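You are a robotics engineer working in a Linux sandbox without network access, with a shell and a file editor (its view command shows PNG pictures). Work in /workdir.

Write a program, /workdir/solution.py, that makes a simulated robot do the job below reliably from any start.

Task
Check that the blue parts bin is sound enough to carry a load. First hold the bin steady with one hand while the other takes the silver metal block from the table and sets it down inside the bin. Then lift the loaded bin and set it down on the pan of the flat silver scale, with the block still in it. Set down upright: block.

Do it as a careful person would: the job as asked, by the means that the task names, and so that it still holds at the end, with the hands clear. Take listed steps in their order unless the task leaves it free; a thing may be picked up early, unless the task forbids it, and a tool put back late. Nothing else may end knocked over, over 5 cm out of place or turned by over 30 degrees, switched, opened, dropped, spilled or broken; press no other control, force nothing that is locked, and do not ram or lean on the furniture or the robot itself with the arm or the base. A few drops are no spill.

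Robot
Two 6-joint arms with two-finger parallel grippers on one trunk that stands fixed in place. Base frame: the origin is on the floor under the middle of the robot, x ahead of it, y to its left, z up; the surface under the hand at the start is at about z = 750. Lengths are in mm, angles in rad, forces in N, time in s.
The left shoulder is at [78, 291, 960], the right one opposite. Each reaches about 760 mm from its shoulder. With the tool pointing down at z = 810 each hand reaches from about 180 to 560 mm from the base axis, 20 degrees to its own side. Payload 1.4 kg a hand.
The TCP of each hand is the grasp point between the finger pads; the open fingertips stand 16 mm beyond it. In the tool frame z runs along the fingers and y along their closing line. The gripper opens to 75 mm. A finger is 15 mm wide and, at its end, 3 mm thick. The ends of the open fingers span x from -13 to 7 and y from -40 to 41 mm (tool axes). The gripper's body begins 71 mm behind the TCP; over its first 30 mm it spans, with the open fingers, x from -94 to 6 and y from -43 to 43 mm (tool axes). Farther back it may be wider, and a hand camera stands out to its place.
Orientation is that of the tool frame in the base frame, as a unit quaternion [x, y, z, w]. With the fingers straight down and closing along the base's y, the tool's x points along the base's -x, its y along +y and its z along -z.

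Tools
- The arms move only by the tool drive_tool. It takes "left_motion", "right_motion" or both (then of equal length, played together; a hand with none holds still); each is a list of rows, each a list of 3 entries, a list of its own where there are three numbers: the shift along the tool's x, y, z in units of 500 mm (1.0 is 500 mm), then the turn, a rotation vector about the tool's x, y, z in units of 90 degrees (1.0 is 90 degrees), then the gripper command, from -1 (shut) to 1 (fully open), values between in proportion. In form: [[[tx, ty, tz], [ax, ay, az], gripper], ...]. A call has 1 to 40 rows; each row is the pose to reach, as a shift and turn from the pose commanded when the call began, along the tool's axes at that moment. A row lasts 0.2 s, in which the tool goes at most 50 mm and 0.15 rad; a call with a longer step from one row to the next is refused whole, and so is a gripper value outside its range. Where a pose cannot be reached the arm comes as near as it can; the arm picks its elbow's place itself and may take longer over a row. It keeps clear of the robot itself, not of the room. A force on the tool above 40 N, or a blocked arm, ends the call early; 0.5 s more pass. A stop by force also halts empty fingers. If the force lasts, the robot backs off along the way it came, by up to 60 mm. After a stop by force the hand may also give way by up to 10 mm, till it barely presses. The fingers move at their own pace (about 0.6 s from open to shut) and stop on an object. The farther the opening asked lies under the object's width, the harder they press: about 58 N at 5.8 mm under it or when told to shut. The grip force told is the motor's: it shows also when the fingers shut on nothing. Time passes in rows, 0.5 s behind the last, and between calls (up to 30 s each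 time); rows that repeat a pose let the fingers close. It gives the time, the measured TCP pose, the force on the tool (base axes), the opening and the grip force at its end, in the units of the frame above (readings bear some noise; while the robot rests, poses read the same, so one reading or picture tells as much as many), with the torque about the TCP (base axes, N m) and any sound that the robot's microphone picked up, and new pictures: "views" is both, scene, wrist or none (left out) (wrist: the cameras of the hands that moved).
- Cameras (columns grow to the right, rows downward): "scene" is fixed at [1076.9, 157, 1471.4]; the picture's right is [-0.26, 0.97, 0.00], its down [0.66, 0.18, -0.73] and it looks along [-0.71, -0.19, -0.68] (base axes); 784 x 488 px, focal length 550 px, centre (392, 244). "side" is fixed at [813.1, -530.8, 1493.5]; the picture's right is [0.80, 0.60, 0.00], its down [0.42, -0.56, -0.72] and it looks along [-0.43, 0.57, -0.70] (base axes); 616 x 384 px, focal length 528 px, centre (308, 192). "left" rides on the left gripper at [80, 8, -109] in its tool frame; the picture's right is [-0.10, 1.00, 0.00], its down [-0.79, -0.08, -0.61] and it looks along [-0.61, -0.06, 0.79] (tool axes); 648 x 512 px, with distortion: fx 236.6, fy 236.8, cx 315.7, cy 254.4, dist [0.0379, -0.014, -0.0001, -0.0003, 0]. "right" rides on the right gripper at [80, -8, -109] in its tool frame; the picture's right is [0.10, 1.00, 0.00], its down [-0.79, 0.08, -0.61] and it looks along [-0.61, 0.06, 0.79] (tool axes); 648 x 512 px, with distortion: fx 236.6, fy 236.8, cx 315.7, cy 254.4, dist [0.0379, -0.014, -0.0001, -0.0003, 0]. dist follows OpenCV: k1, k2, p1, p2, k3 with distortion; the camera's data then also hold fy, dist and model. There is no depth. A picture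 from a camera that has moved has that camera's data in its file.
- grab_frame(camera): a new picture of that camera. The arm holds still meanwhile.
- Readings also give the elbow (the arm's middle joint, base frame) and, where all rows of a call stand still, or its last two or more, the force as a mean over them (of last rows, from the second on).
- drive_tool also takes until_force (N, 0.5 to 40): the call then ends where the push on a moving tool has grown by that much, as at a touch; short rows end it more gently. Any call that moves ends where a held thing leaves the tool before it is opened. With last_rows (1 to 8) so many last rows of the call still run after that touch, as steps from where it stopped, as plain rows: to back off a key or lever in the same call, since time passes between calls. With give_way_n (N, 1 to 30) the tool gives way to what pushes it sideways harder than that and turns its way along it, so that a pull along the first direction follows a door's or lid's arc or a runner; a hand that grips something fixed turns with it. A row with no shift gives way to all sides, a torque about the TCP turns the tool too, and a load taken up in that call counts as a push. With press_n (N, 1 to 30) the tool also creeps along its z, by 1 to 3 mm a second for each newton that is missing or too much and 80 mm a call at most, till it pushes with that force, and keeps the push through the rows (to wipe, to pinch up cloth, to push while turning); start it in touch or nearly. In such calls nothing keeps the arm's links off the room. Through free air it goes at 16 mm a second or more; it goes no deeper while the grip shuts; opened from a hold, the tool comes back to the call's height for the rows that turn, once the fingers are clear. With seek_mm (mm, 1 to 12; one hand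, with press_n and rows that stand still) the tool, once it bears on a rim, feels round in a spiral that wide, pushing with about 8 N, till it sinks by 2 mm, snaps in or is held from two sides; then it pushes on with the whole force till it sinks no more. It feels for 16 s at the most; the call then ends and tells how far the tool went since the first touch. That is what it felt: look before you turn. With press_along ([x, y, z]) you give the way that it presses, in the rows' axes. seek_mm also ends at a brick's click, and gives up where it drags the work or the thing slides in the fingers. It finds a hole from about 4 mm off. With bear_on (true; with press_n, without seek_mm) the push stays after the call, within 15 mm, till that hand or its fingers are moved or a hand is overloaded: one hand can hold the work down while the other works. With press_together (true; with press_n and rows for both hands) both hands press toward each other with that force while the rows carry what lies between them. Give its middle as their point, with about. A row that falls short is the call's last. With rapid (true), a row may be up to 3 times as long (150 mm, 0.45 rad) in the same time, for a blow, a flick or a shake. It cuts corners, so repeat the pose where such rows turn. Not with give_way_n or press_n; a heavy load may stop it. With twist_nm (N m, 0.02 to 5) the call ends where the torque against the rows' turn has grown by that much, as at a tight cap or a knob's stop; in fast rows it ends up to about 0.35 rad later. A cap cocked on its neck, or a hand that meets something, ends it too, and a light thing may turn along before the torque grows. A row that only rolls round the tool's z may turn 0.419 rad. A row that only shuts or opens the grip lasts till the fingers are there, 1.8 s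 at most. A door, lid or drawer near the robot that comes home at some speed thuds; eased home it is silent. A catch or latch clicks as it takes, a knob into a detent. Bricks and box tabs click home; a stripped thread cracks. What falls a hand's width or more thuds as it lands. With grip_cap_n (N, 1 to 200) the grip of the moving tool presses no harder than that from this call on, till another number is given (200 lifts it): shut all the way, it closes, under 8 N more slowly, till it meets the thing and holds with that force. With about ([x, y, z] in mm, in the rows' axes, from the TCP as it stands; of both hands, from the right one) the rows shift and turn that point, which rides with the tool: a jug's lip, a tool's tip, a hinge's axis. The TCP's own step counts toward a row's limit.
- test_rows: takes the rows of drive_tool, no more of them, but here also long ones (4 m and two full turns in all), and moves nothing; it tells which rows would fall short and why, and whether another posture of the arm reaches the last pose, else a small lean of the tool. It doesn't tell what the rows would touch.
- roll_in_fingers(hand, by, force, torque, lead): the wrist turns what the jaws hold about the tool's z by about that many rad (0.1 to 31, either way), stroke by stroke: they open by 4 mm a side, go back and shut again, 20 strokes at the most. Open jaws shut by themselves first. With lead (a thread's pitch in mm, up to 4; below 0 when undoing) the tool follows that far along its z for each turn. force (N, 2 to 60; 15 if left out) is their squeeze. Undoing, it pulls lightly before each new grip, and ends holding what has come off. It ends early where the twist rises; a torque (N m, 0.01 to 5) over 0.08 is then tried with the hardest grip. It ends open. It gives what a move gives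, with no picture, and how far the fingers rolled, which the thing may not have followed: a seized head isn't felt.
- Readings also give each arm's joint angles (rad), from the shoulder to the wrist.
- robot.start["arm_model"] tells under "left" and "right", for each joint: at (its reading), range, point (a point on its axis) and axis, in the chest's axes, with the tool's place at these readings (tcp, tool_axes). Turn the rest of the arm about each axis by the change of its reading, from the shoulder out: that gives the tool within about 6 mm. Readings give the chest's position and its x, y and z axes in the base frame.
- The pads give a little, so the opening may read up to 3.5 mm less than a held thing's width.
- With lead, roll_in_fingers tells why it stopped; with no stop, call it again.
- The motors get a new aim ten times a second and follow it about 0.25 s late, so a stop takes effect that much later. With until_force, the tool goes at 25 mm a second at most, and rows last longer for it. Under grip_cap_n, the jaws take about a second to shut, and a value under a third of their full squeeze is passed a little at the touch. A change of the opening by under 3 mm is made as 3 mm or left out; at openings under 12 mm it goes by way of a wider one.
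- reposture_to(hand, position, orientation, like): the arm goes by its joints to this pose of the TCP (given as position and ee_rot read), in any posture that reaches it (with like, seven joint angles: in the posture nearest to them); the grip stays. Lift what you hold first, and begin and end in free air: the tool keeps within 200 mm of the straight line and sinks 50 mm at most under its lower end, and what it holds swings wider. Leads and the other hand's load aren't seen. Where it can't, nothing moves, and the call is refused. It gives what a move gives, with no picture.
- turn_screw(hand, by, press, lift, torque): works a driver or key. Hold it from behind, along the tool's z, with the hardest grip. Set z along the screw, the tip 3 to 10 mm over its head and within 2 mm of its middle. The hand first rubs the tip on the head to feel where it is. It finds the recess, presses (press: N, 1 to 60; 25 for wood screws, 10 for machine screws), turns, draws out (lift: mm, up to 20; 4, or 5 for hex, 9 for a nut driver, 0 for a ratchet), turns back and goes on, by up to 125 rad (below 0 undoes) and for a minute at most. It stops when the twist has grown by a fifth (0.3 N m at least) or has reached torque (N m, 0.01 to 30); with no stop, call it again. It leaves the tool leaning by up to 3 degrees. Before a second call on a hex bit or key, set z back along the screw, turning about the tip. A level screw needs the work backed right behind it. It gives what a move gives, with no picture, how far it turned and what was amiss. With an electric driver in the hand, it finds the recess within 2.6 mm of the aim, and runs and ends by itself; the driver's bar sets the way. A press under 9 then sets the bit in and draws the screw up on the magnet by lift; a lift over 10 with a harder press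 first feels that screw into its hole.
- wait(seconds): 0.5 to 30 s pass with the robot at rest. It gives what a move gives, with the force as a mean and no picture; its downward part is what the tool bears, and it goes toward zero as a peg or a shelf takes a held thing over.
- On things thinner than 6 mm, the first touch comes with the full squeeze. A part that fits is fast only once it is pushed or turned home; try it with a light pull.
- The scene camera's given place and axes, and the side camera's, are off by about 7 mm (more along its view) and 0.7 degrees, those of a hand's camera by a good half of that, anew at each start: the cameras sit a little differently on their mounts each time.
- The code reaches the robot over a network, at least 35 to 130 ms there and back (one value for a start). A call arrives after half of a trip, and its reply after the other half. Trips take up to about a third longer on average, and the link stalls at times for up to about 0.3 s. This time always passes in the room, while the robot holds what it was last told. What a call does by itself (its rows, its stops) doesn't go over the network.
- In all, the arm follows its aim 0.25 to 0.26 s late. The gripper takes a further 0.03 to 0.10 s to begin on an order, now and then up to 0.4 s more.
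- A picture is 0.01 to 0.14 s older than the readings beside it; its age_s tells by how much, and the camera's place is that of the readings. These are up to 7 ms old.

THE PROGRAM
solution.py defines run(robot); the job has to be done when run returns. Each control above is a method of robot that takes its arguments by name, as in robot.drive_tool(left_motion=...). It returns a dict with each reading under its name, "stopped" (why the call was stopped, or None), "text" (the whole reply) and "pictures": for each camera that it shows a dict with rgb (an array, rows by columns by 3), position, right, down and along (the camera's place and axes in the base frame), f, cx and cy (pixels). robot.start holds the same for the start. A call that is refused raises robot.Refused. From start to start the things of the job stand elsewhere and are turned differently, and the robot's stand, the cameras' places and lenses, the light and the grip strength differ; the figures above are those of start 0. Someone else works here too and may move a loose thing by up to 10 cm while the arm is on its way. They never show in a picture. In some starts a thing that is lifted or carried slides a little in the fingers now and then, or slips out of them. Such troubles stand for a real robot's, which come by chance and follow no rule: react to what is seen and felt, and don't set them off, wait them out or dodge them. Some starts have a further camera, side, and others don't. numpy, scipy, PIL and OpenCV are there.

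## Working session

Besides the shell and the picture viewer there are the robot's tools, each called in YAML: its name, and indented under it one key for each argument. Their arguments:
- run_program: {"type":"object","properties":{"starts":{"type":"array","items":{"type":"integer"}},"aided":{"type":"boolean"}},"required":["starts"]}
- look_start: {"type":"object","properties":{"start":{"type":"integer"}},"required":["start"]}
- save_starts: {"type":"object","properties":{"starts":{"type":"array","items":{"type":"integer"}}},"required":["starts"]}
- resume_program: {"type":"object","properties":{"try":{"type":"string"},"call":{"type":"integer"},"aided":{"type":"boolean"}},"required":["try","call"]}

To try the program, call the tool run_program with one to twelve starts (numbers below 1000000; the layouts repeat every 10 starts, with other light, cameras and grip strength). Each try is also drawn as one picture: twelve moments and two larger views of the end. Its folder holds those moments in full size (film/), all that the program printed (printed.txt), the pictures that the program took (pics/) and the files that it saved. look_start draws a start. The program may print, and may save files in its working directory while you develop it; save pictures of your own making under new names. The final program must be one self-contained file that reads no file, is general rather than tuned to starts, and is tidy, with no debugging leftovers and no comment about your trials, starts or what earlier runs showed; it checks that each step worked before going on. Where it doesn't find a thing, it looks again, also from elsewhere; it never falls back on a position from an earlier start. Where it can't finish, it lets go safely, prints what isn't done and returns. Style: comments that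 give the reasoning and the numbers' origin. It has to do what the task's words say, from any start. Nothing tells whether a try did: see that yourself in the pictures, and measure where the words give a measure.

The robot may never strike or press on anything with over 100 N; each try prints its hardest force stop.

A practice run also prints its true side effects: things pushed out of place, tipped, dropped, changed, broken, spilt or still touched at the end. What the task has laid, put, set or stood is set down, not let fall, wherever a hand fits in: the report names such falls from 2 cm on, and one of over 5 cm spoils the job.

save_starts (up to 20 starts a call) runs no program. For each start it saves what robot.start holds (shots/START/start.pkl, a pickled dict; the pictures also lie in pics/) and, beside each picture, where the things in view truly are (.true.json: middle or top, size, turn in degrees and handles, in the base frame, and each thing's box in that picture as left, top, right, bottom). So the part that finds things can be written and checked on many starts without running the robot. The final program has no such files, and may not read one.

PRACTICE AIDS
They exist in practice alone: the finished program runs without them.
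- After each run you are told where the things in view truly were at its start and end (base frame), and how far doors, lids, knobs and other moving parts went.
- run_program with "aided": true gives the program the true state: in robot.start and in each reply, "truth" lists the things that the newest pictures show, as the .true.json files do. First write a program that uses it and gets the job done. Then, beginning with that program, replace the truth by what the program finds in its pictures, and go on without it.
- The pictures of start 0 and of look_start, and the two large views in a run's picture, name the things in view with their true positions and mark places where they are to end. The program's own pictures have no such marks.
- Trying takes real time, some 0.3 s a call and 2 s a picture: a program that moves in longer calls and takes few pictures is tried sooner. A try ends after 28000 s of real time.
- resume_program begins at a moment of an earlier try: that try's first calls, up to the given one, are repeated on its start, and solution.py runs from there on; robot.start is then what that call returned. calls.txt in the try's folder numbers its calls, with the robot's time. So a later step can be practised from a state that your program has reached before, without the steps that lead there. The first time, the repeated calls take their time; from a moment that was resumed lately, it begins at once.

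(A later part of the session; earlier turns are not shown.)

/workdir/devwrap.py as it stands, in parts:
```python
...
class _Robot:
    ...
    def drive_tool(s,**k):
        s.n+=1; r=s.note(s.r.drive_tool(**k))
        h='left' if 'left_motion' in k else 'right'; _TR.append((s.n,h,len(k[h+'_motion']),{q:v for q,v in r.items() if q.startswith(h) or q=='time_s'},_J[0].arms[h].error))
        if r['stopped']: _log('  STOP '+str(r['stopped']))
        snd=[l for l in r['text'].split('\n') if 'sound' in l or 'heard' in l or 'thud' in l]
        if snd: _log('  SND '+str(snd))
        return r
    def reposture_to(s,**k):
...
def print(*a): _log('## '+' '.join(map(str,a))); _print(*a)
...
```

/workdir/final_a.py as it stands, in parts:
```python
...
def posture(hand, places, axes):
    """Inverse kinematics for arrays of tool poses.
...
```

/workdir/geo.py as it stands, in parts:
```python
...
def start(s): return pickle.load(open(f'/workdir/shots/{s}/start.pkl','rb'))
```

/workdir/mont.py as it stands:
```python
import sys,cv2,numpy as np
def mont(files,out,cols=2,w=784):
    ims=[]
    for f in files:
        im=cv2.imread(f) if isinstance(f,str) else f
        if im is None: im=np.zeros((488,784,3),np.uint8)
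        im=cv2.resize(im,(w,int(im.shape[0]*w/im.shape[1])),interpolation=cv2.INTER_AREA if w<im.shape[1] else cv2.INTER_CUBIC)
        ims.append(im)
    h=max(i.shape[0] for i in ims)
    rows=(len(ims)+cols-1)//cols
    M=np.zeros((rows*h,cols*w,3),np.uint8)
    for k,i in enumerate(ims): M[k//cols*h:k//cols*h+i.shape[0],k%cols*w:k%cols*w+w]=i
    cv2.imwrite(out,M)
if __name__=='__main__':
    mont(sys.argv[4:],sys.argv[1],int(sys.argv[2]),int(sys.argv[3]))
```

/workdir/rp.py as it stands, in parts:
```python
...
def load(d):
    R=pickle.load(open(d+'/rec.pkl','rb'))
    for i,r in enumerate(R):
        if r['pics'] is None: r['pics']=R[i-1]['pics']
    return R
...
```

```bash
cd /workdir && cat runs/022_start107/pics/004_scene.json | head -c 600; echo; ls runs/022_start107/pics | wc -l; ls runs/022_start104/pics | wc -l; ls runs/022_start107/film | head -30; python3 - <<'EOF'
for s,n in((107,130),(104,330)):
    L=[l.split() for l in open(f'/workdir/runs/022_start{s}/calls.txt')][:n]
    print(s,' '.join(f"{l[0]}{l[3][0]}"+(f"@{float(l[1]):.0f}" if int(l[0])%10==0 else '') for l in L))
EOF
ls runs/022_start107/pics | grep png | head -70 | tr '\n' ' '; cat runs/023_start107/log.txt | grep -v see_scale | cut -c1-140 | head -30
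```

```text
{"position": [1018.6, -11.4, 1374.6], "right": [0.0345, 0.9994, 0.0], "down": [0.6582, -0.0227, -0.7525], "along": [-0.752, 0.026, -0.6586], "f": 641.2, "cx": 392.0, "cy": 244.0, "age_s": 0.033}
1976
692
00_0s.png
01_2337s.png
02_2736s.png
03_2910s.png
04_3084s.png
05_3175s.png
06_3290s.png
07_3381s.png
08_3433s.png
09_3483s.png
10_3542s.png
11_3583s.png
107 1d 2d 3g 4g 5g 6d 7g 8g 9g 10d@21 11g 12g 13g 14g 15d 16g 17g 18g 19d 20g@33 21g 22g 23d 24d 25g 26g 27g 28d 29d 30d@45 31d 32d 33g 34g 35g 36d 37d 38d 39d 40d@54 41g 42g 43g 44d 45d 46d 47d 48d 49g 50g@60 51g 52d 53d 54d 55d 56g 57g 58g 59d 60d@68 61d 62d 63g 64g 65g 66d 67d 68d 69d 70d@82 71g 72g 73g 74g 75d 76g 77g 78g 79d 80g@92 81g 82g 83d 84d 85g 86g 87g 88d 89d 90d@104 91g 92g 93g 94d 95d 96d 97d 98d 99d 100g@112 101g 102g 103d 104d 105d 106d 107d 108d 109d 110d@120 111g 112g 113g 114d 115d 116d 117d 118g 119g 120g@125 121d 122g 123g 124g 125d 126d 127d 128d 129g 130g@156
104 1d 2d 3g 4g 5g 6d 7g 8g 9g 10d@20 11d 12d 13g 14g 15g 16d 17g 18g 19g 20d@35 21g 22g 23g 24d 25d 26d 27r 28d 29d 30d@52 31g 32g 33g 34d 35g 36g 37g 38d 39g 40g@62 41g 42d 43d 44d 45r 46d 47d 48g 49g 50g@78 51d 52g 53g 54g 55d 56g 57g 58g 59d 60d@93 61d 62r 63d 64d 65g 66g 67g 68d 69g 70g@114 71g 72d 73g 74g 75g 76d 77d 78d 79g 80g@130 81g 82g 83d 84g 85g 86g 87d 88g 89g 90g@138 91d 92d 93d 94g 95g 96g 97d 98d 99d 100d@154 101g 102g 103g 104d 105d 106d 107d 108d 109g 110g@160 111g 112d 113d 114d 115d 116d 117g 118g 119g 120d@168 121d 122d 123g 124g 125g 126d 127g 128g 129g 130d@175 131d 132d 133d 134d 135g 136g 137g 138g 139d 140g@191 141g 142g 143d 144g 145g 146g 147d 148d 149d 150g@202 151g 152g 153d 154g 155g 156g 157d 158g 159g 160g@210 161d 162d 163d 164d 165d 166g 167d 168r 169d 170d@232 171g 172g 173g 174d 175g 176g 177g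 178d 179g 180g@243 181g 182d 183d 184g 185g 186g 187d 188g 189g 190g@259 191d 192g 193g 194g 195d 196d 197d 198d 199d 200g@271 201d 202d 203d 204g 205d 206d 207d 208d 209d 210d@292 211g 212g 213g 214d 215g 216g 217g 218d 219g 220g@305 221g 222d 223d 224d 225r 226d 227d 228g 229g 230g@321 231d 232g 233g 234g 235d 236g 237g 238g 239d 240d@338 241d 242d 243g 244d 245d 246g 247d 248d 249d 250d@357 251d 252d 253g 254g 255g 256d 257g 258g 259g 260d@374 261g 262g 263g 264d 265d 266d 267d 268g 269d 270d@393 271d 272d 273d 274g 275d 276d 277g 278g 279g 280d@406 281d 282g 283g 284g 285d 286d 287g 288g 289g 290d@431 291d 292d 293g 294g 295g 296d 297d 298d 299g 300g@454 301g 302d 303g 304g 305g 306d 307g 308g 309g 310d@481 311d 312g 313g 314g 315d 316d 317d 318g 319g 320g@488 321d 322d 323d 324g 325g 326g 327d 328d 329d 330g@500
000_left.png 000_right.png 000_scene.png 000_side.png 004_scene.png 005_side.png 006_left.png 008_scene.png 009_side.png 010_left.png 012_scene.png 013_side.png 014_left.png 015_right.png 018_scene.png 019_side.png 020_left.png 022_scene.png 023_side.png 024_left.png 028_scene.png 029_side.png 030_right.png 037_scene.png 038_side.png 039_right.png 046_scene.png 047_side.png 048_right.png 055_scene.png 056_side.png 057_right.png 063_scene.png 064_side.png 065_right.png 070_scene.png 071_side.png 072_right.png 080_scene.png 081_side.png 082_left.png 083_right.png 086_scene.png 087_side.png 088_left.png 090_scene.png 091_side.png 092_left.png 096_scene.png 097_side.png 098_right.png 1000_right.png 1003_scene.png 1004_side.png 1005_left.png 1006_right.png 1009_scene.png 1010_side.png 1011_left.png 1012_right.png 1015_scene.png 1016_side.png 1017_left.png 1018_right.png 1020_scene.png 1021_side.png 1022_left.png 1023_right.png 1025_scene.png 1026_side.png 0 0s see_bin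 1.80 (436 -66 812 y-97 t0) [440 -71 812 y-97 t0] sc si le[-8,-2,-5,0,-2,-3] ri[-4,-5,2,-1,3,-1]
0 0s see_footing 1.80 (436 -66 812 y-97 t0) [440 -71 812 y-97 t0] sc si le[-8,-2,-5,0,-2,-3] ri[-4,-5,2,-1,3,-1]
0 0s see_block 0.89 (481 -199 787 y-40 t0) [486 -202 787 y49 t0] sc si
5 11s see_bin 1.85 (435 -67 813 y-97 t0) [440 -71 812 y-97 t0] sc si le[-10,-1,-5,0,-3,-2]
9 14s see_bin 1.60 (435 -66 813 y-97 t0) [440 -71 812 y-97 t0] sc si le[-8,-4,-3,1,-2,-2]
11 20s take bin left open 2.7 grip [-70.4 -16.6 108.5] 36
14 20s see_bin 1.52 (436 -64 813 y-97 t0) [440 -69 813 y-97 t1] sc si ri[-7,-6,-2,1,4,0]
18 23s see_block 1.50 (482 -198 787 y-40 t0) [486 -202 787 y49 t0] sc si ri[-7,-4,-5,1,5,-1]
22 26s see_block 1.10 (483 -198 788 y-40 t0) [486 -202 787 y49 t0] sc ri[-8,-5,-8,0,5,-1]
24 31s take block right open 35.6 grip [-0.6 -2.9 25.4] 45
27 36s watch_block 0.73 (483 -198 937 y-41 t2) [485 -203 933 y49 t1] grip [ 0.9 -3.9 23.9] 47
30 40s watch_block 0.71 (422 -298 937 y-19 t1) [426 -300 940 y70 t3] grip [ 0.2 -7.1 25.9] 48
33 46s set_down (420 -300 788 y-20 t0) held (419 -300 784 y-20 t0) F [-1.1, -0.3, 4.3]
39 53s see_bin 1.68 (437 -65 813 y-97 t0) [441 -69 813 y-97 t0] sc si ri[-12,-9,-1,1,5,-1]
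39 53s see_footing 1.68 (437 -65 813 y-97 t0) [441 -69 813 y-97 t0] sc si ri[-12,-9,-1,1,5,-1]
39 53s see_block 1.30 (420 -295 787 y-19 t0) [424 -298 787 y70 t0] sc si ri[-12,-6,-2,2,5,0]
46 68s see_bin 2.45 (436 -65 813 y-97 t0) [441 -69 812 y-97 t0] sc si le[-9,6,-1,2,-3,-2] ri[-11,-7,-2,1,4,-1]
46 68s see_footing 2.45 (436 -65 813 y-97 t0) [441 -69 812 y-97 t0] sc si le[-9,6,-1,2,-3,-2] ri[-11,-7,-2,1,4,-1]
46 68s see_block 1.24 (420 -297 787 y-19 t0) [424 -298 787 y70 t0] sc si ri[-11,-7,-2,2,5,-1]
50 80s see_bin 1.93 (437 -66 813 y-97 t0) [441 -69 812 y-97 t0] sc si le[-9,-3,0,1,-2,-2]
54 83s see_bin 1.58 (437 -65 813 y-97 t0) [441 -69 812 y-97 t0] sc si le[-8,-5,0,1,-2,0]
56 89s take bin left open 2.7 grip [-73.6 -21.  103.9] 58
59 89s see_bin 1.54 (436 -59 813 y-98 t0) [441 -64 813 y-98 t0] sc si ri[-11,-7,-3,2,5,-1]
63 93s see_block 1.37 (418 -294 787 y-19 t0) [424 -298 787 y70 t0] sc si ri[-10,-7,0,1,4,-1]
67 96s see_block 1.09 (418 -294 787 y-20 t0) [424 -298 787 y70 t0] si ri[-11,-9,2,1,4,-1]
69 101s take block right open 35.6 grip [ 0.8  1.9 30.2] 15
72 106s watch_block 0.58 (419 -296 939 y-20 t1) [424 -297 937 y70 t0] grip [-0.1  3.7 27.4] 14
75 111s watch_block 0.70 (457 -75 937 y-53 t1) [461 -81 935 y37 t3] grip [-0.3  4.7 27.4] 13
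75 111s watch_rim 0.68 (458 -78 934 y-53 t1) [461 -81 935 y37 t3]
78 118s set_down (456 -74 791 y-53 t0) held (460 -69 792 y-53 t2) F [2.5, 1.3, 3.4]
```

```bash
cd /workdir && cat > film.py <<'EOF'
import sys,glob,cv2,numpy as np,os
d,cam,a,b,cols,w=sys.argv[1],sys.argv[2],int(sys.argv[3]),int(sys.argv[4]),int(sys.argv[5]),int(sys.argv[6]); step=int(sys.argv[7]) if len(sys.argv)>7 else 1
F=sorted((int(os.path.basename(f).split('_')[0]),f) for f in glob.glob(f'{d}/pics/*_{cam}.png'))
F=[x for x in F if a<=x[0]<=b][::step]; ims=[]
for n,f in F:
    im=cv2.imread(f); im=cv2.resize(im,(w,round(w*im.shape[0]/im.shape[1])),interpolation=cv2.INTER_AREA); cv2.putText(im,str(n),(3,16),0,.55,(0,255,255),2); ims.append(im)
h=ims[0].shape[0]; rows=-(-len(ims)//cols); G=np.zeros((rows*h,cols*w,3),np.uint8)
for k,i in enumerate(ims): G[k//cols*h:k//cols*h+h,k%cols*w:k%cols*w+w]=i
cv2.imwrite('v/film.png',G); print([n for n,_ in F])
EOF
python3 film.py runs/022_start107 side 0 175 5 320
```

```text
[0, 5, 9, 13, 19, 23, 29, 38, 47, 56, 64, 71, 81, 87, 91, 97, 104, 114, 127, 138, 143, 152, 158, 162, 175]
```

View /workdir/v/film.png

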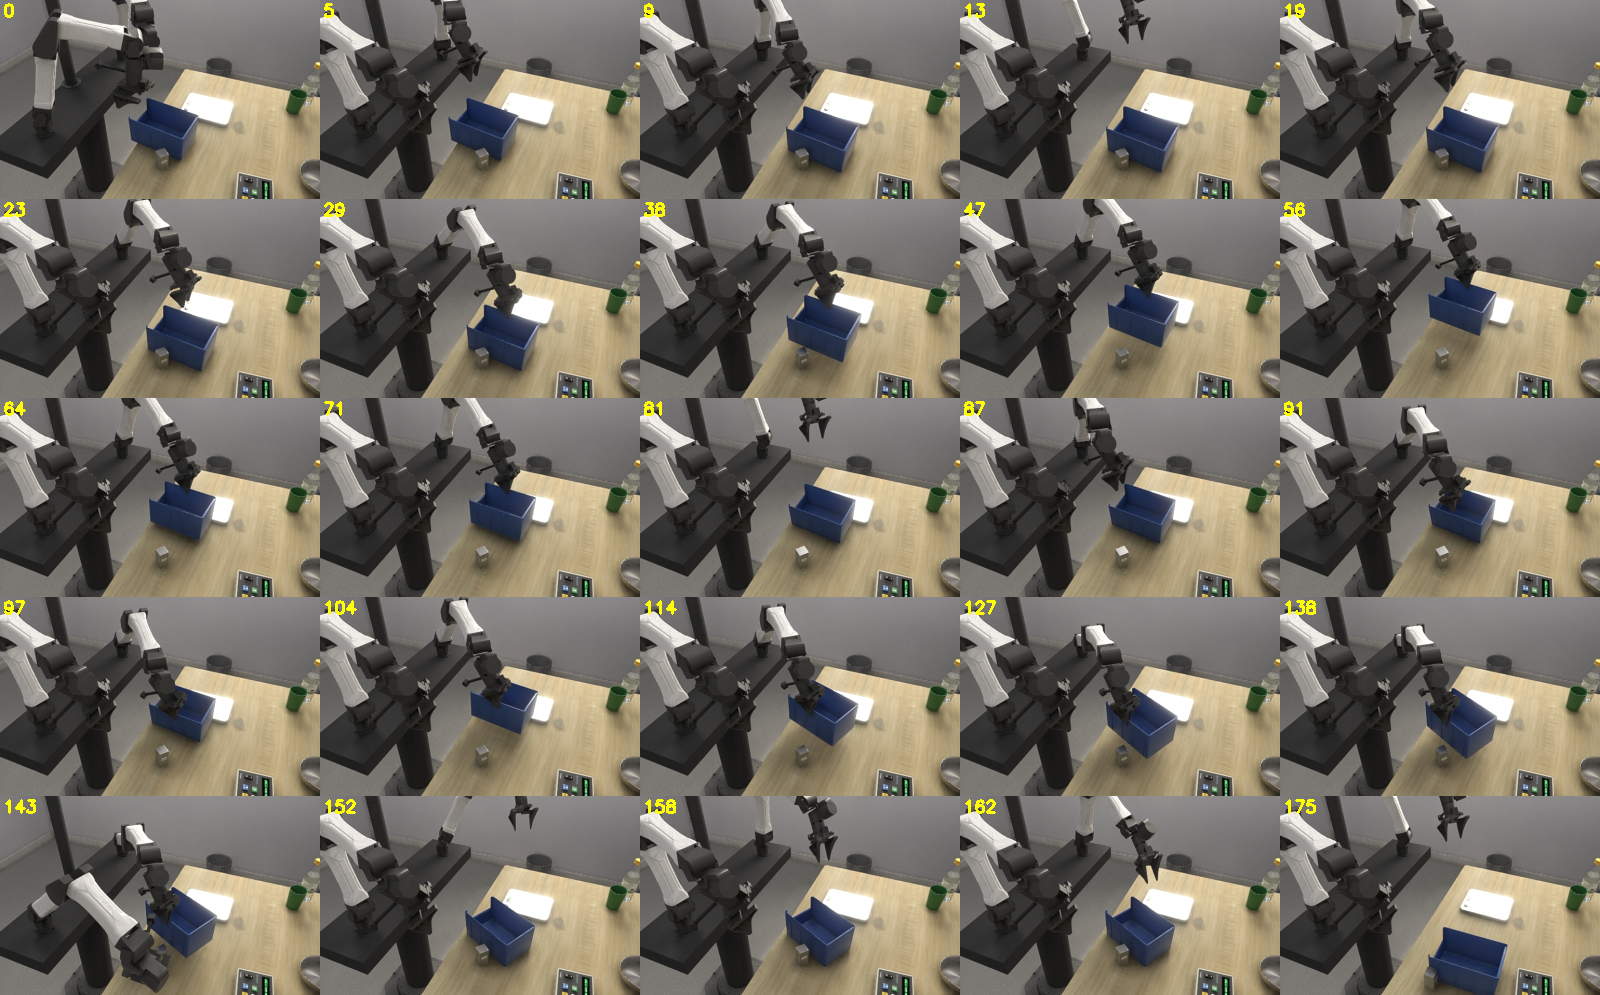

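```bash
cd /workdir && python3 film.py runs/022_start104 side 0 420 8 230
```

```text
[0, 5, 9, 16, 21, 25, 37, 42, 46, 58, 63, 67, 78, 83, 88, 95, 100, 104, 111, 119, 127, 135, 141, 145, 154, 159, 163, 169, 173, 177, 191, 195, 199, 204, 208, 212, 233, 237, 241, 250, 254, 258, 276, 280, 284, 305, 310, 315, 321, 327, 331, 335, 340, 346, 352, 358, 363, 378, 382, 387, 391, 395, 400, 404, 409, 413, 417]
```

View /workdir/v/film.png

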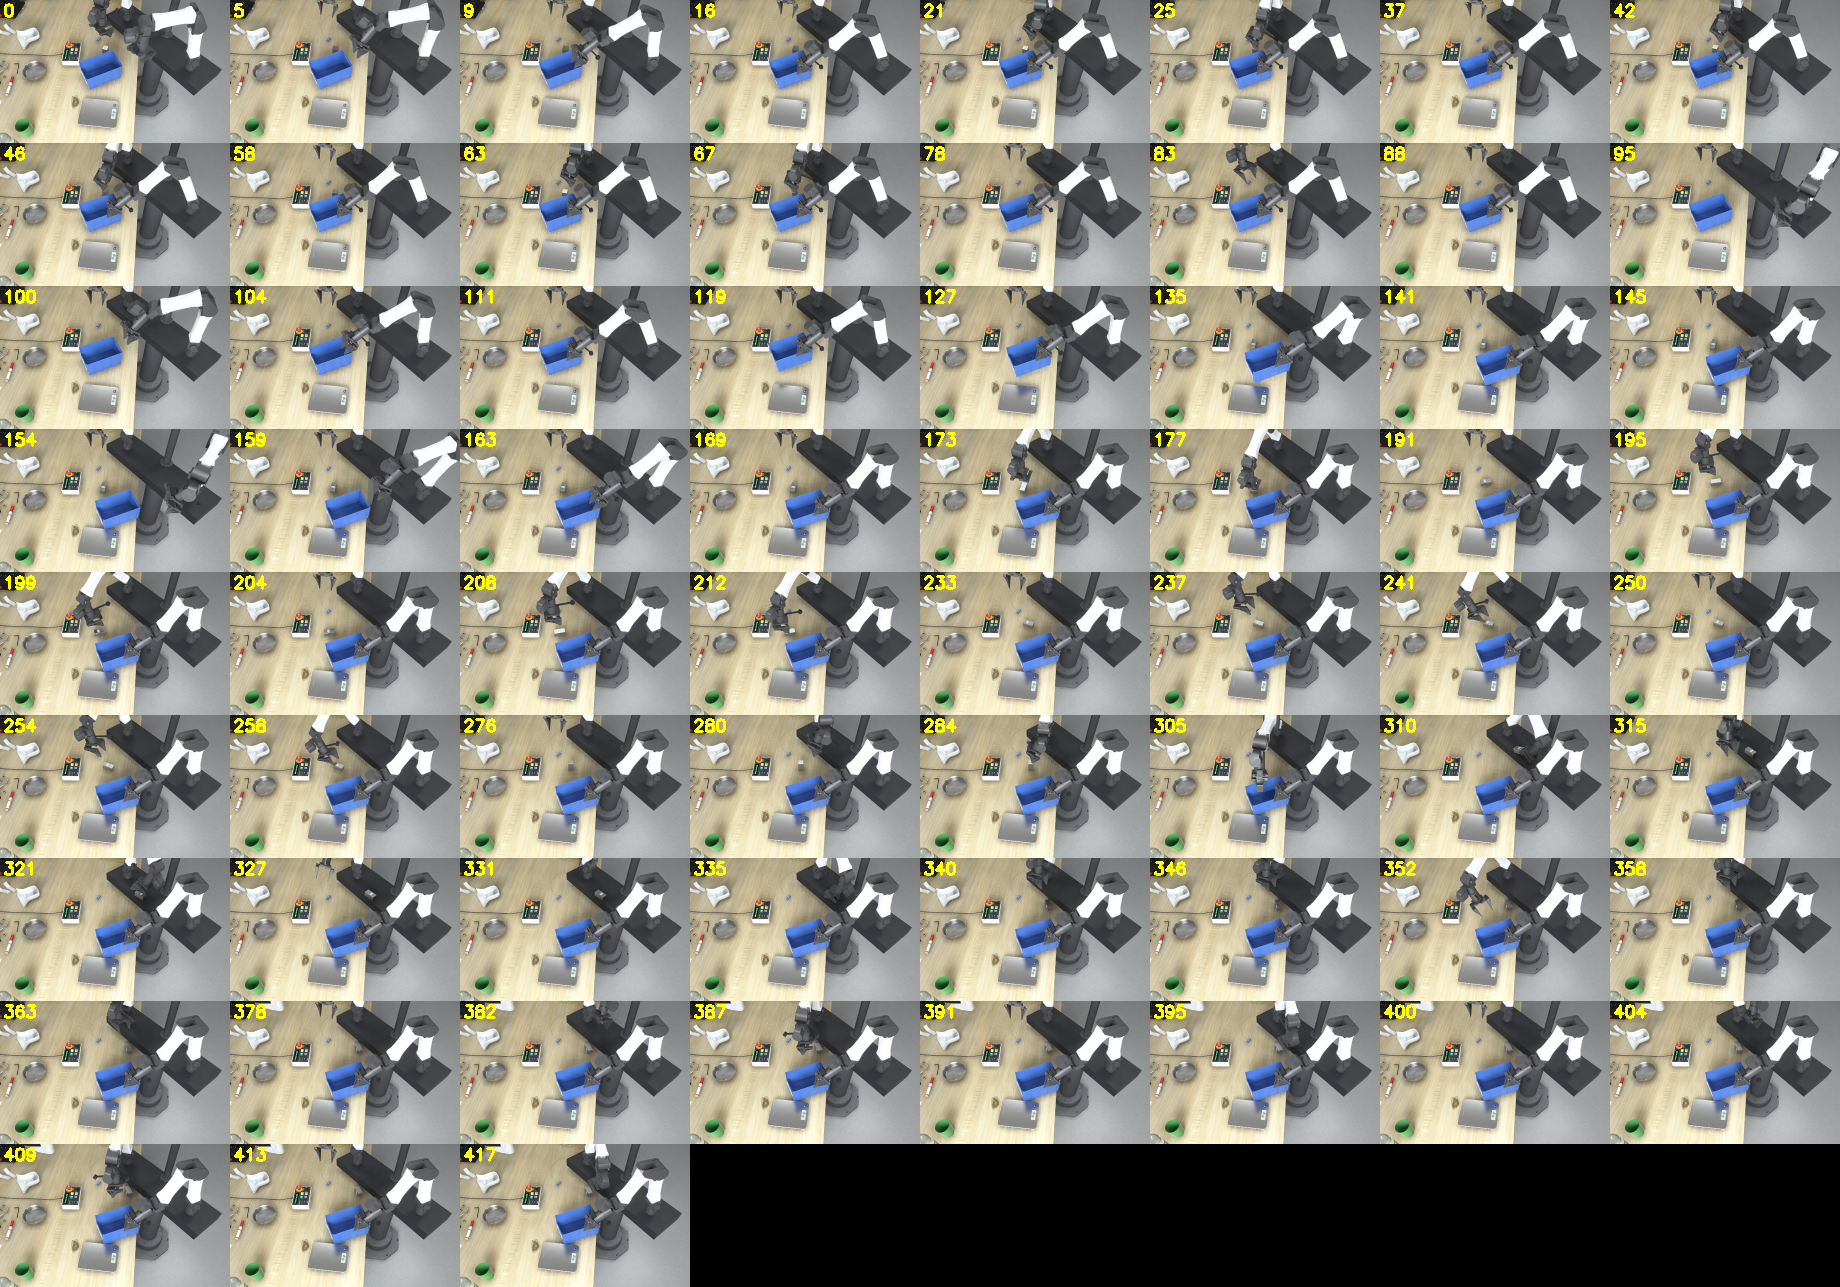

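```bash
cd /workdir && cat > solution.py <<'EOF'
import numpy as np
def run(robot):
    def show(r,tag):
        t=[l for l in r['text'].split('\n') if not l.startswith(('left_','right_','time_s','chest','truth'))]
        print(tag, r['left_position'], r['stopped'], '|', ' / '.join(t)[:420])
    show(robot.start,'start')
    d=lambda v,n=20:robot.drive_tool(left_motion=[[(np.array(v)*min(k,n)/n/500).tolist(),[0,0,0],1] for k in range(1,n+3)],views='none')
    show(d([-450,0,-50]),'out')
    show(d([450,0,50]),'back')
    p=robot.start['left_position']; q=robot.start['left_ee_rot']
    show(robot.reposture_to(hand='left',position=p,orientation=q,like=robot.start['left_joint angles']),'rep')
    show(d([0,0,-260]),'up')
    show(d([0,0,260]),'down')
    show(robot.reposture_to(hand='left',position=p,orientation=q,like=robot.start['left_joint angles']),'rep')
    show(d([0,-260,0]),'to other hand')
    show(d([0,260,0]),'back')
EOF
```

```text
(no output)
```

run_program:
  starts: [7]
  aided: true

```text
start 7: the program ran to its end; ended at 23 s after 8 calls; force stops 0; side effects: none; picture: runs/024_start7/film.png
truly, at the start (base frame, mm): blue parts bin middle [440.0, -71.0, 812.0], turned -97.0 degrees; short test block middle [486.0, -202.0, 787.0], turned 49.0 degrees; cover bin top [440.0, -71.0, 754.0], turned -97.0 degrees; parts scale pan top [578.0, 180.0, 768.0], turned -90.0 degrees; parts scale tare button middle [474.0, 125.0, 769.0], slid to -0.0 (shut 0.0, open 2.0); parts scale middle [560.0, 180.0, 759.0], turned -90.0 degrees; usb stick middle [664.0, -417.0, 754.0], turned -20.0 degrees
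truly, at the end (base frame, mm): blue parts bin middle [440.0, -71.0, 812.0], turned -97.0 degrees; short test block middle [486.0, -202.0, 787.0], turned 49.0 degrees; cover bin top [440.0, -71.0, 754.0], turned -97.0 degrees; parts scale pan top [578.0, 180.0, 768.0], turned -90.0 degrees; parts scale tare button middle [474.0, 125.0, 769.0], slid to -0.0 (shut 0.0, open 2.0); parts scale middle [560.0, 180.0, 759.0], turned -90.0 degrees; usb stick middle [664.0, -417.0, 754.0], turned -20.0 degrees
truly, parts that move: parts scale tare button slides from 0 (shut) to 2 (open) mm: -0 at the start, -0 to -0 on the way, -0 at the end
start [315.2, 107.5, 970.0] None | 
out [403.2, 107.3, 980.5] None | left hand out of reach, approached as far as the arm can: row 5 (row 5: joint 4 at its end (1 is at the shoulder); short by 23.0 mm and 0.0 rad) / left joints allow a turn about the tool's z of: [0.175, -1.571]
back [-23.1, 107.9, 930.0] None | left hand out of reach, approached as far as the arm can: row 20 (row 20: the arm would meet the robot's body; short by 18.0 mm and 0.0 rad) / left joints allow a turn about the tool's z of: [0.0, -0.175] / the left forearm leant on something, up to 7 N
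rep [314.5, 108.2, 970.6] None | the left forearm leant on something, up to 23 N
up [314.2, 108.5, 1021.2] None | left hand out of reach, approached as far as the arm can: row 5 (row 5: joint 4 at its end (1 is at the shoulder); short by 13.0 mm and 0.0 rad) / left joints allow a turn about the tool's z of: [0.349, -1.396]
down [317.9, 104.5, 765.0] None | left joints allow a turn about the tool's z of: [2.793, -1.396]
rep [316.8, 107.3, 972.0] None | 
to other hand [315.2, -26.6, 972.8] None | left hand out of reach, approached as far as the arm can: row 11 (row 11: joint 4 at its end (1 is at the shoulder); short by 7.0 mm and 0.0 rad) / left joints allow a turn about the tool's z of: [0.0, -1.222]
back [314.8, 232.1, 968.2] None | left joints allow a turn about the tool's z of: [2.443, -1.92]
```

```bash
cd /workdir && cat > pmap.py <<'EOF'
import sys,glob,os,json,numpy as np
d=sys.argv[1]; a,b=int(sys.argv[2]),int(sys.argv[3])
F=sorted((int(os.path.basename(f).split('_')[0]),f) for f in glob.glob(f'{d}/pics/*.json') if not os.path.basename(f).startswith('000'))
C=[l.split() for l in open(d+'/calls.txt')]; G=[c for c in C if c[3]=='grab_frame']
m={int(c[0]):f for c,f in zip(G,F)}; o=[]
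for c in C[a-1:b]:
    n=int(c[0])
    if n in m:
        cam=m[n][1].split('_')[-1][:-5]
        o.append(f"[{m[n][0]}{cam[:2]}]")
    else: o.append(f"{n}{c[3][0]}@{float(c[1]):.0f}")
print(' '.join(o))
EOF
python3 pmap.py runs/022_start104 160 300; python3 pmap.py runs/022_start107 85 155; cat > solution.py <<'EOF'
def run(robot):
    r=robot.start
    print(' / '.join(l for l in r['text'].split('\n') if not l.startswith(('chest','truth')) and 'torque' not in l)[:1200])
EOF
```

```text
[178ri] 161d@212 162d@213 163d@215 164d@217 165d@218 [184ri] 167d@225 168r@226 169d@228 170d@232 [190sc] [191si] [192ri] 174d@240 [194sc] [195si] [196ri] 178d@243 [198sc] [199si] [200ri] 182d@246 183d@251 [203sc] [204si] [205ri] 187d@259 [207sc] [208si] [209ri] 191d@262 [211sc] [212si] [213ri] 195d@263 196d@266 197d@268 198d@269 199d@271 [219ri] 201d@274 202d@276 203d@277 [224ri] 205d@278 206d@280 207d@281 208d@283 209d@286 210d@292 [232sc] [233si] [234ri] 214d@302 [236sc] [237si] [238ri] 218d@305 [240sc] [241si] [242ri] 222d@308 223d@310 224d@311 225r@312 226d@314 227d@320 [249sc] [250si] [251ri] 231d@330 [253sc] [254si] [255ri] 235d@333 [257sc] [258si] [259ri] 239d@336 240d@338 241d@339 242d@341 [264ri] 244d@349 245d@351 [268ri] 247d@352 248d@354 249d@355 250d@357 251d@360 252d@364 [275sc] [276si] [277ri] 256d@371 [279sc] [280si] [281ri] 260d@374 [283sc] [284si] [285ri] 264d@378 265d@380 266d@383 267d@384 [290ri] 269d@392 270d@393 271d@394 272d@395 273d@396 [299ri] 275d@398 276d@399 [304sc] [305si] [306ri] 280d@406 281d@411 [309sc] [310si] [311ri] 285d@418 286d@423 [314sc] [315si] [316ri] 290d@431 291d@432 292d@437 [320sc] [321si] [322ri] 296d@444 297d@445 298d@453 [326sc] [327si]
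[96sc] [97si] [98ri] 88d@101 89d@102 90d@104 [103sc] [104si] [105ri] 94d@106 95d@107 96d@109 97d@110 98d@111 99d@112 [113sc] [114si] [115ri] 103d@114 104d@115 105d@116 106d@116 107d@117 108d@118 109d@119 110d@120 [126sc] [127si] [128ri] 114d@122 115d@122 116d@124 117d@124 [137sc] [138si] [139ri] 121d@135 [142sc] [143si] [144ri] 125d@143 126d@148 127d@151 128d@155 [151sc] [152si] [153le] [154ri] 133d@165 [157sc] [158si] [159le] 137d@168 [161sc] [162si] [163le] 141d@171 142d@174 143d@178 144r@179 145d@181 146d@183 147d@185 148d@190 [174sc] [175si] [176le] [177ri] 153d@203 [180sc] [181si]
```

resume_program:
  try: "022_start104"
  call: 269
  aided: true

```text
start 104: the program ran to its end; ended at 392 s after 0 calls; force stops 0; side effects: short block is still touched; cover bin is still touched; picture: runs/025_start104/film.png
truly, at the start (base frame, mm): blue parts bin middle [491.0, -57.0, 812.0], turned 77.0 degrees; short test block middle [359.0, -187.0, 787.0], turned -56.0 degrees; cover bin top [491.0, -57.0, 754.0], turned 77.0 degrees; parts scale pan top [677.0, 143.0, 768.0], turned -135.0 degrees; usb stick middle [316.0, -340.0, 754.0], turned -65.0 degrees; speed dial middle [488.0, -350.0, 804.0], turned to 70.0 degrees (shut 0.0, open 70.0); probe button middle [517.0, -319.0, 798.0], slid to -0.0 (shut 0.0, open 3.0); down button middle [538.0, -293.0, 798.0], slid to -0.0 (shut 0.0, open 3.0); power switch middle [573.0, -264.0, 798.0], turned to 20.0 degrees (shut 0.0, open 20.0); cycle button middle [539.0, -337.0, 798.0], slid to -0.0 (shut 0.0, open 3.0); up button middle [560.0, -312.0, 798.0], slid to -0.0 (shut 0.0, open 3.0); jog box middle [558.0, -330.0, 773.0], turned -129.0 degrees; emergency stop middle [534.0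, -387.0, 815.0], slid to 0.0 (shut 0.0, open 7.0); parts scale tare button middle [565.0, 177.0, 769.0], slid to -0.0 (shut 0.0, open 2.0); parts scale middle [665.0, 156.0, 759.0], turned -135.0 degrees
truly, at the end (base frame, mm): blue parts bin middle [460.0, 73.0, 812.0], turned 73.0 degrees; short test block middle [509.0, 58.0, 963.0], turned -39.0 degrees; cover bin top [460.0, 73.0, 754.0], turned 73.0 degrees; parts scale pan top [677.0, 143.0, 768.0], turned -135.0 degrees; parts scale tare button middle [565.0, 178.0, 769.0], slid to -0.0 (shut 0.0, open 2.0); parts scale middle [665.0, 156.0, 759.0], turned -135.0 degrees; power switch middle [573.0, -264.0, 798.0], turned to 20.0 degrees (shut 0.0, open 20.0); down button middle [538.0, -293.0, 798.0], slid to -0.0 (shut 0.0, open 3.0); up button middle [560.0, -312.0, 798.0], slid to -0.0 (shut 0.0, open 3.0); probe button middle [517.0, -319.0, 798.0], slid to -0.0 (shut 0.0, open 3.0); cycle button middle [539.0, -337.0, 798.0], slid to -0.0 (shut 0.0, open 3.0); jog box middle [558.0, -330.0, 773.0], turned -129.0 degrees; speed dial middle [488.0, -350.0, 804.0], turned to 70.0 degrees (shut 0.0, open 70.0)
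truly, parts that move: speed dial turns from 0 (shut) to 70 (open) degrees: 70 at the start, 70 to 70 on the way, 70 at the end; probe button slides from 0 (shut) to 3 (open) mm: -0 at the start, -0 to -0 on the way, -0 at the end; down button slides from 0 (shut) to 3 (open) mm: -0 at the start, -0 to -0 on the way, -0 at the end; power switch turns from 0 (shut) to 20 (open) degrees: 20 at the start, 20 to 20 on the way, 20 at the end; cycle button slides from 0 (shut) to 3 (open) mm: -0 at the start, -0 to -0 on the way, -0 at the end; up button slides from 0 (shut) to 3 (open) mm: -0 at the start, -0 to -0 on the way, -0 at the end; emergency stop slides from 0 (shut) to 7 (open) mm: 0 at the start, 0 to 0 on the way, 0 at the end; parts scale tare button slides from 0 (shut) to 2 (open) mm: -0 at the start, -0 to -0 on the way, -0 at the end
time_s: 392.3 / left_position: [462.1, 146.8, 856.6] / left_ee_rot: [0.104, 0.867, -0.083, 0.479] / left_contact_force: [-0.1, 0.6, 0.3] / left_opening: 2.7 / left_gripper_force: 57.9 / left_joint angles: [0.384, 0.264, 0.0, 2.428, -0.564, 1.649, 0.101] / left_elbow: [142.0, 267.1, 1214.9] / right_position: [497.6, 34.9, 938.4] / right_ee_rot: [-0.414, 0.882, 0.111, 0.195] / right_contact_force: [2.5, 2.7, -2.8] / right_opening: 35.7 / right_gripper_force: 57.5 / right_joint angles: [0.628, 1.108, 0.0, 0.311, 1.29, 1.428, -0.22] / right_elbow: [267.0, -150.0, 1078.0] / right hand out of reach, approached as far as the arm can: row 35 (row 35: the arm can't take that pose from this posture; short by 6.0 mm and 0.035 rad) / right joints allow a turn about the tool's z of: [0.698, -0.175]
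```

resume_program:
  try: "022_start107"
  call: 99
  aided: true

```text
start 107: the program ran to its end; ended at 112 s after 0 calls; force stops 0; side effects: cover bin is still touched; picture: runs/026_start107/film.png
truly, at the start (base frame, mm): blue parts bin middle [440.0, -71.0, 812.0], turned -97.0 degrees; short test block middle [486.0, -202.0, 787.0], turned 49.0 degrees; cover bin top [440.0, -71.0, 754.0], turned -97.0 degrees; parts scale pan top [578.0, 180.0, 768.0], turned -90.0 degrees; parts scale tare button middle [474.0, 125.0, 769.0], slid to -0.0 (shut 0.0, open 2.0); parts scale middle [560.0, 180.0, 759.0], turned -90.0 degrees
truly, at the end (base frame, mm): blue parts bin middle [497.0, -20.0, 864.0], turned -111.0 degrees; short test block middle [486.0, -202.0, 787.0], turned 49.0 degrees; cover bin top [497.0, -20.0, 805.0], turned -111.0 degrees; parts scale pan top [578.0, 180.0, 768.0], turned -90.0 degrees; parts scale tare button middle [474.0, 125.0, 769.0], slid to -0.0 (shut 0.0, open 2.0); parts scale middle [560.0, 180.0, 759.0], turned -90.0 degrees; power switch middle [792.0, -182.0, 798.0], turned to 20.0 degrees (shut 0.0, open 20.0); down button middle [787.0, -227.0, 798.0], slid to -0.0 (shut 0.0, open 3.0); probe button middle [791.0, -260.0, 798.0], slid to -0.0 (shut 0.0, open 3.0); up button middle [816.0, -224.0, 798.0], slid to -0.0 (shut 0.0, open 3.0); speed dial middle [792.0, -303.0, 804.0], turned to 70.0 degrees (shut 0.0, open 70.0); cycle button middle [820.0, -257.0, 798.0], slid to -0.0 (shut 0.0, open 3.0); jog box middle [828.0, -239.0, 773.0], turned -84.0 degrees; usb stick middle [664.0, -417.0, 754.0], turned -20.0 degrees; emergency stop middle [851.0, -297.0, 815.0], slid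 to 0.0 (shut 0.0, open 7.0)
truly, parts that move: parts scale tare button slides from 0 (shut) to 2 (open) mm: -0 at the start, -0 to -0 on the way, -0 at the end; power switch turns from 0 (shut) to 20 (open) degrees: 20 at the start, 20 to 20 on the way, 20 at the end; down button slides from 0 (shut) to 3 (open) mm: -0 at the start, -0 to -0 on the way, -0 at the end; up button slides from 0 (shut) to 3 (open) mm: -0 at the start, -0 to -0 on the way, -0 at the end; probe button slides from 0 (shut) to 3 (open) mm: -0 at the start, -0 to -0 on the way, -0 at the end; speed dial turns from 0 (shut) to 70 (open) degrees: 70 at the start, 70 to 70 on the way, 70 at the end; cycle button slides from 0 (shut) to 3 (open) mm: -0 at the start, -0 to -0 on the way, -0 at the end; emergency stop slides from 0 (shut) to 7 (open) mm: 0 at the start, 0 to 0 on the way, 0 at the end
time_s: 111.9 / left_position: [473.3, -85.9, 905.0] / left_ee_rot: [0.16, 0.944, -0.047, 0.284] / left_contact_force: [-5.3, 6.8, -4.5] / left_opening: 2.7 / left_gripper_force: 57.3 / left_joint angles: [0.794, 0.894, 0.0, 0.894, 0.82, 1.819, 0.393] / left_elbow: [218.0, 138.9, 1126.2] / right_position: [334.6, -305.8, 1007.9] / right_ee_rot: [-0.333, 0.87, 0.118, 0.344] / right_contact_force: [0.3, -0.4, 0.3] / right_opening: 75.1 / right_gripper_force: 0.1 / right_joint angles: [-0.258, -0.337, 0.0, 2.082, 0.908, 0.984, -0.84] / right_elbow: [-4.9, -283.0, 1208.9] / left joints allow a turn about the tool's z of: [2.443, -1.571]
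```

```bash
cd /workdir && python3 - <<'EOF'
import cv2,numpy as np
d='runs/022_start104/pics/'
N=['279_scene','283_scene','304_scene','281_right','285_right','290_right','299_right','306_right','305_side']
ims=[cv2.resize(cv2.imread(d+n+'.png'),(520,380)) for n in N]
for n,i in zip(N,ims): cv2.putText(i,n,(3,16),0,.55,(0,255,255),2)
cv2.imwrite('v/film.png',np.vstack([np.hstack(ims[k:k+3]) for k in (0,3,6)]))
EOF
```

```text
(no output)
```

View /workdir/v/film.png

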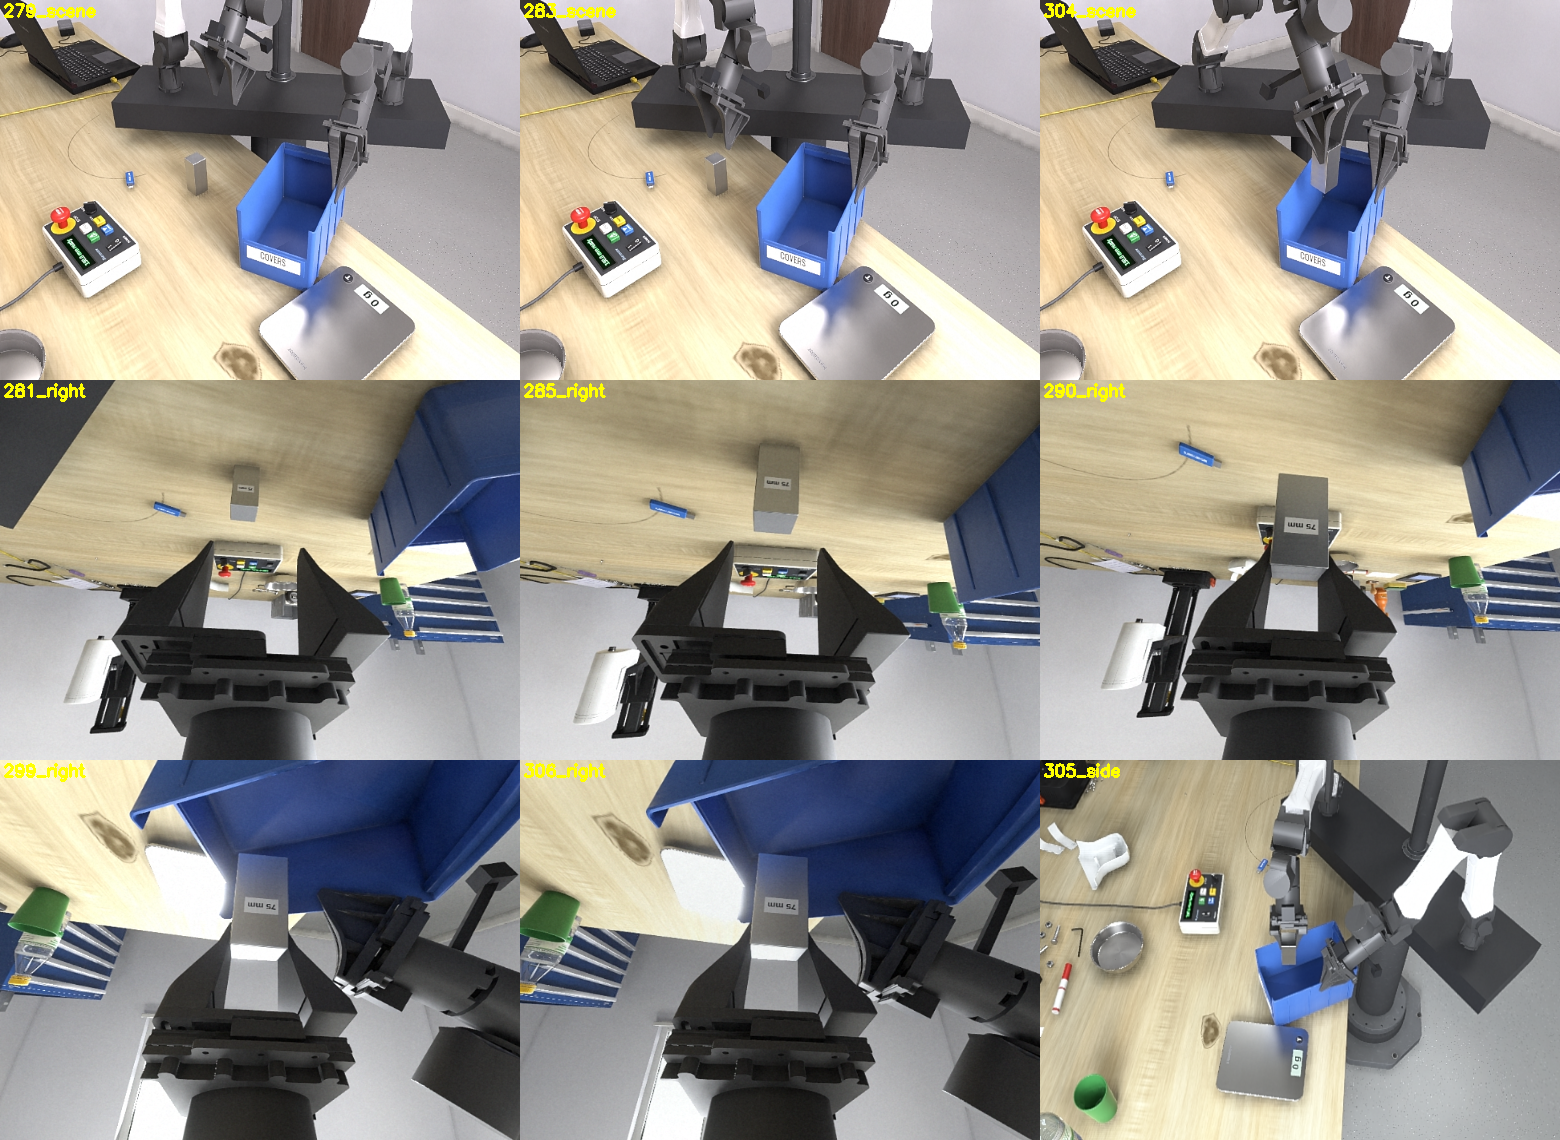

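```bash
cd /workdir && python3 - <<'EOF'
import cv2,numpy as np
d='runs/022_start104/pics/'
N=['077_scene','153_scene','190_scene','198_scene','203_scene','211_scene','213_right','219_right','232_scene','240_scene','249_scene','257_scene']
ims=[]
for n in N:
    i=cv2.imread(d+n+'.png')
    if 'scene' in n: i=i[40:400,30:520]
    i=cv2.resize(i,(440,330)); cv2.putText(i,n,(3,16),0,.55,(0,255,255),2); ims.append(i)
cv2.imwrite('v/film.png',np.vstack([np.hstack(ims[k:k+4]) for k in (0,4,8)]))
EOF
cat > t44.py <<'EOF'
# least slack of the commanded poses per run
from rp import *
for d in sorted(sum([glob.glob(a) for a in sys.argv[1:]],[])):
    TR,AIM=pickle.load(open(d+'/trace.pkl','rb')); o={}
    for n,h,rows,r,e in TR:
        if n in AIM:
            s=posture(h,AIM[n][0][None],AIM[n][1][None])[0][0]; op=r[h+'_opening']; k=h[0]+('B' if 1<op<6 else 'K' if 32<op<40 else 'f')
            if s<o.get(k,(99,))[0]: o[k]=(round(s),n)
    print(d[5:],' '.join(f'{k}:{v[0]}@{v[1]}' for k,v in sorted(o.items()) if v[0]<25))
EOF
python3 t44.py 'runs/018_*' 'runs/02[013]_*'
```

```text
018_start17 
018_start22 lB:15@316 rK:15@163
018_start23 lB:11@81
018_start25 
018_start32 lB:20@97 rK:2@29 rf:21@35
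018_start33 lB:11@81
020_start40 rK:18@32
020_start41 lf:22@222 rK:8@157 rf:22@113
020_start42 lB:24@130 rK:15@188 rf:18@70
020_start43 lf:18@108
020_start44 lB:24@93 rK:-6@39 rf:20@47
020_start45 rK:18@29
020_start46 lB:13@103 lf:14@116 rK:11@31
020_start47 lB:15@146
020_start48 lB:21@92 lf:23@119 rK:-30@34
020_start49 lf:14@211 rf:13@259
021_start49 lB:16@173 lf:21@200 rf:21@37
021_start50 lf:24@98 rK:12@29
021_start51 lB:23@74 rK:6@28 rf:24@35
021_start52 lB:14@76 lf:24@100 rK:9@30
021_start53 lB:20@84
021_start54 rK:8@32
021_start55 
021_start56 lB:24@103 lf:23@115
023_start104 rK:-35@36
023_start107 rK:23@73
```

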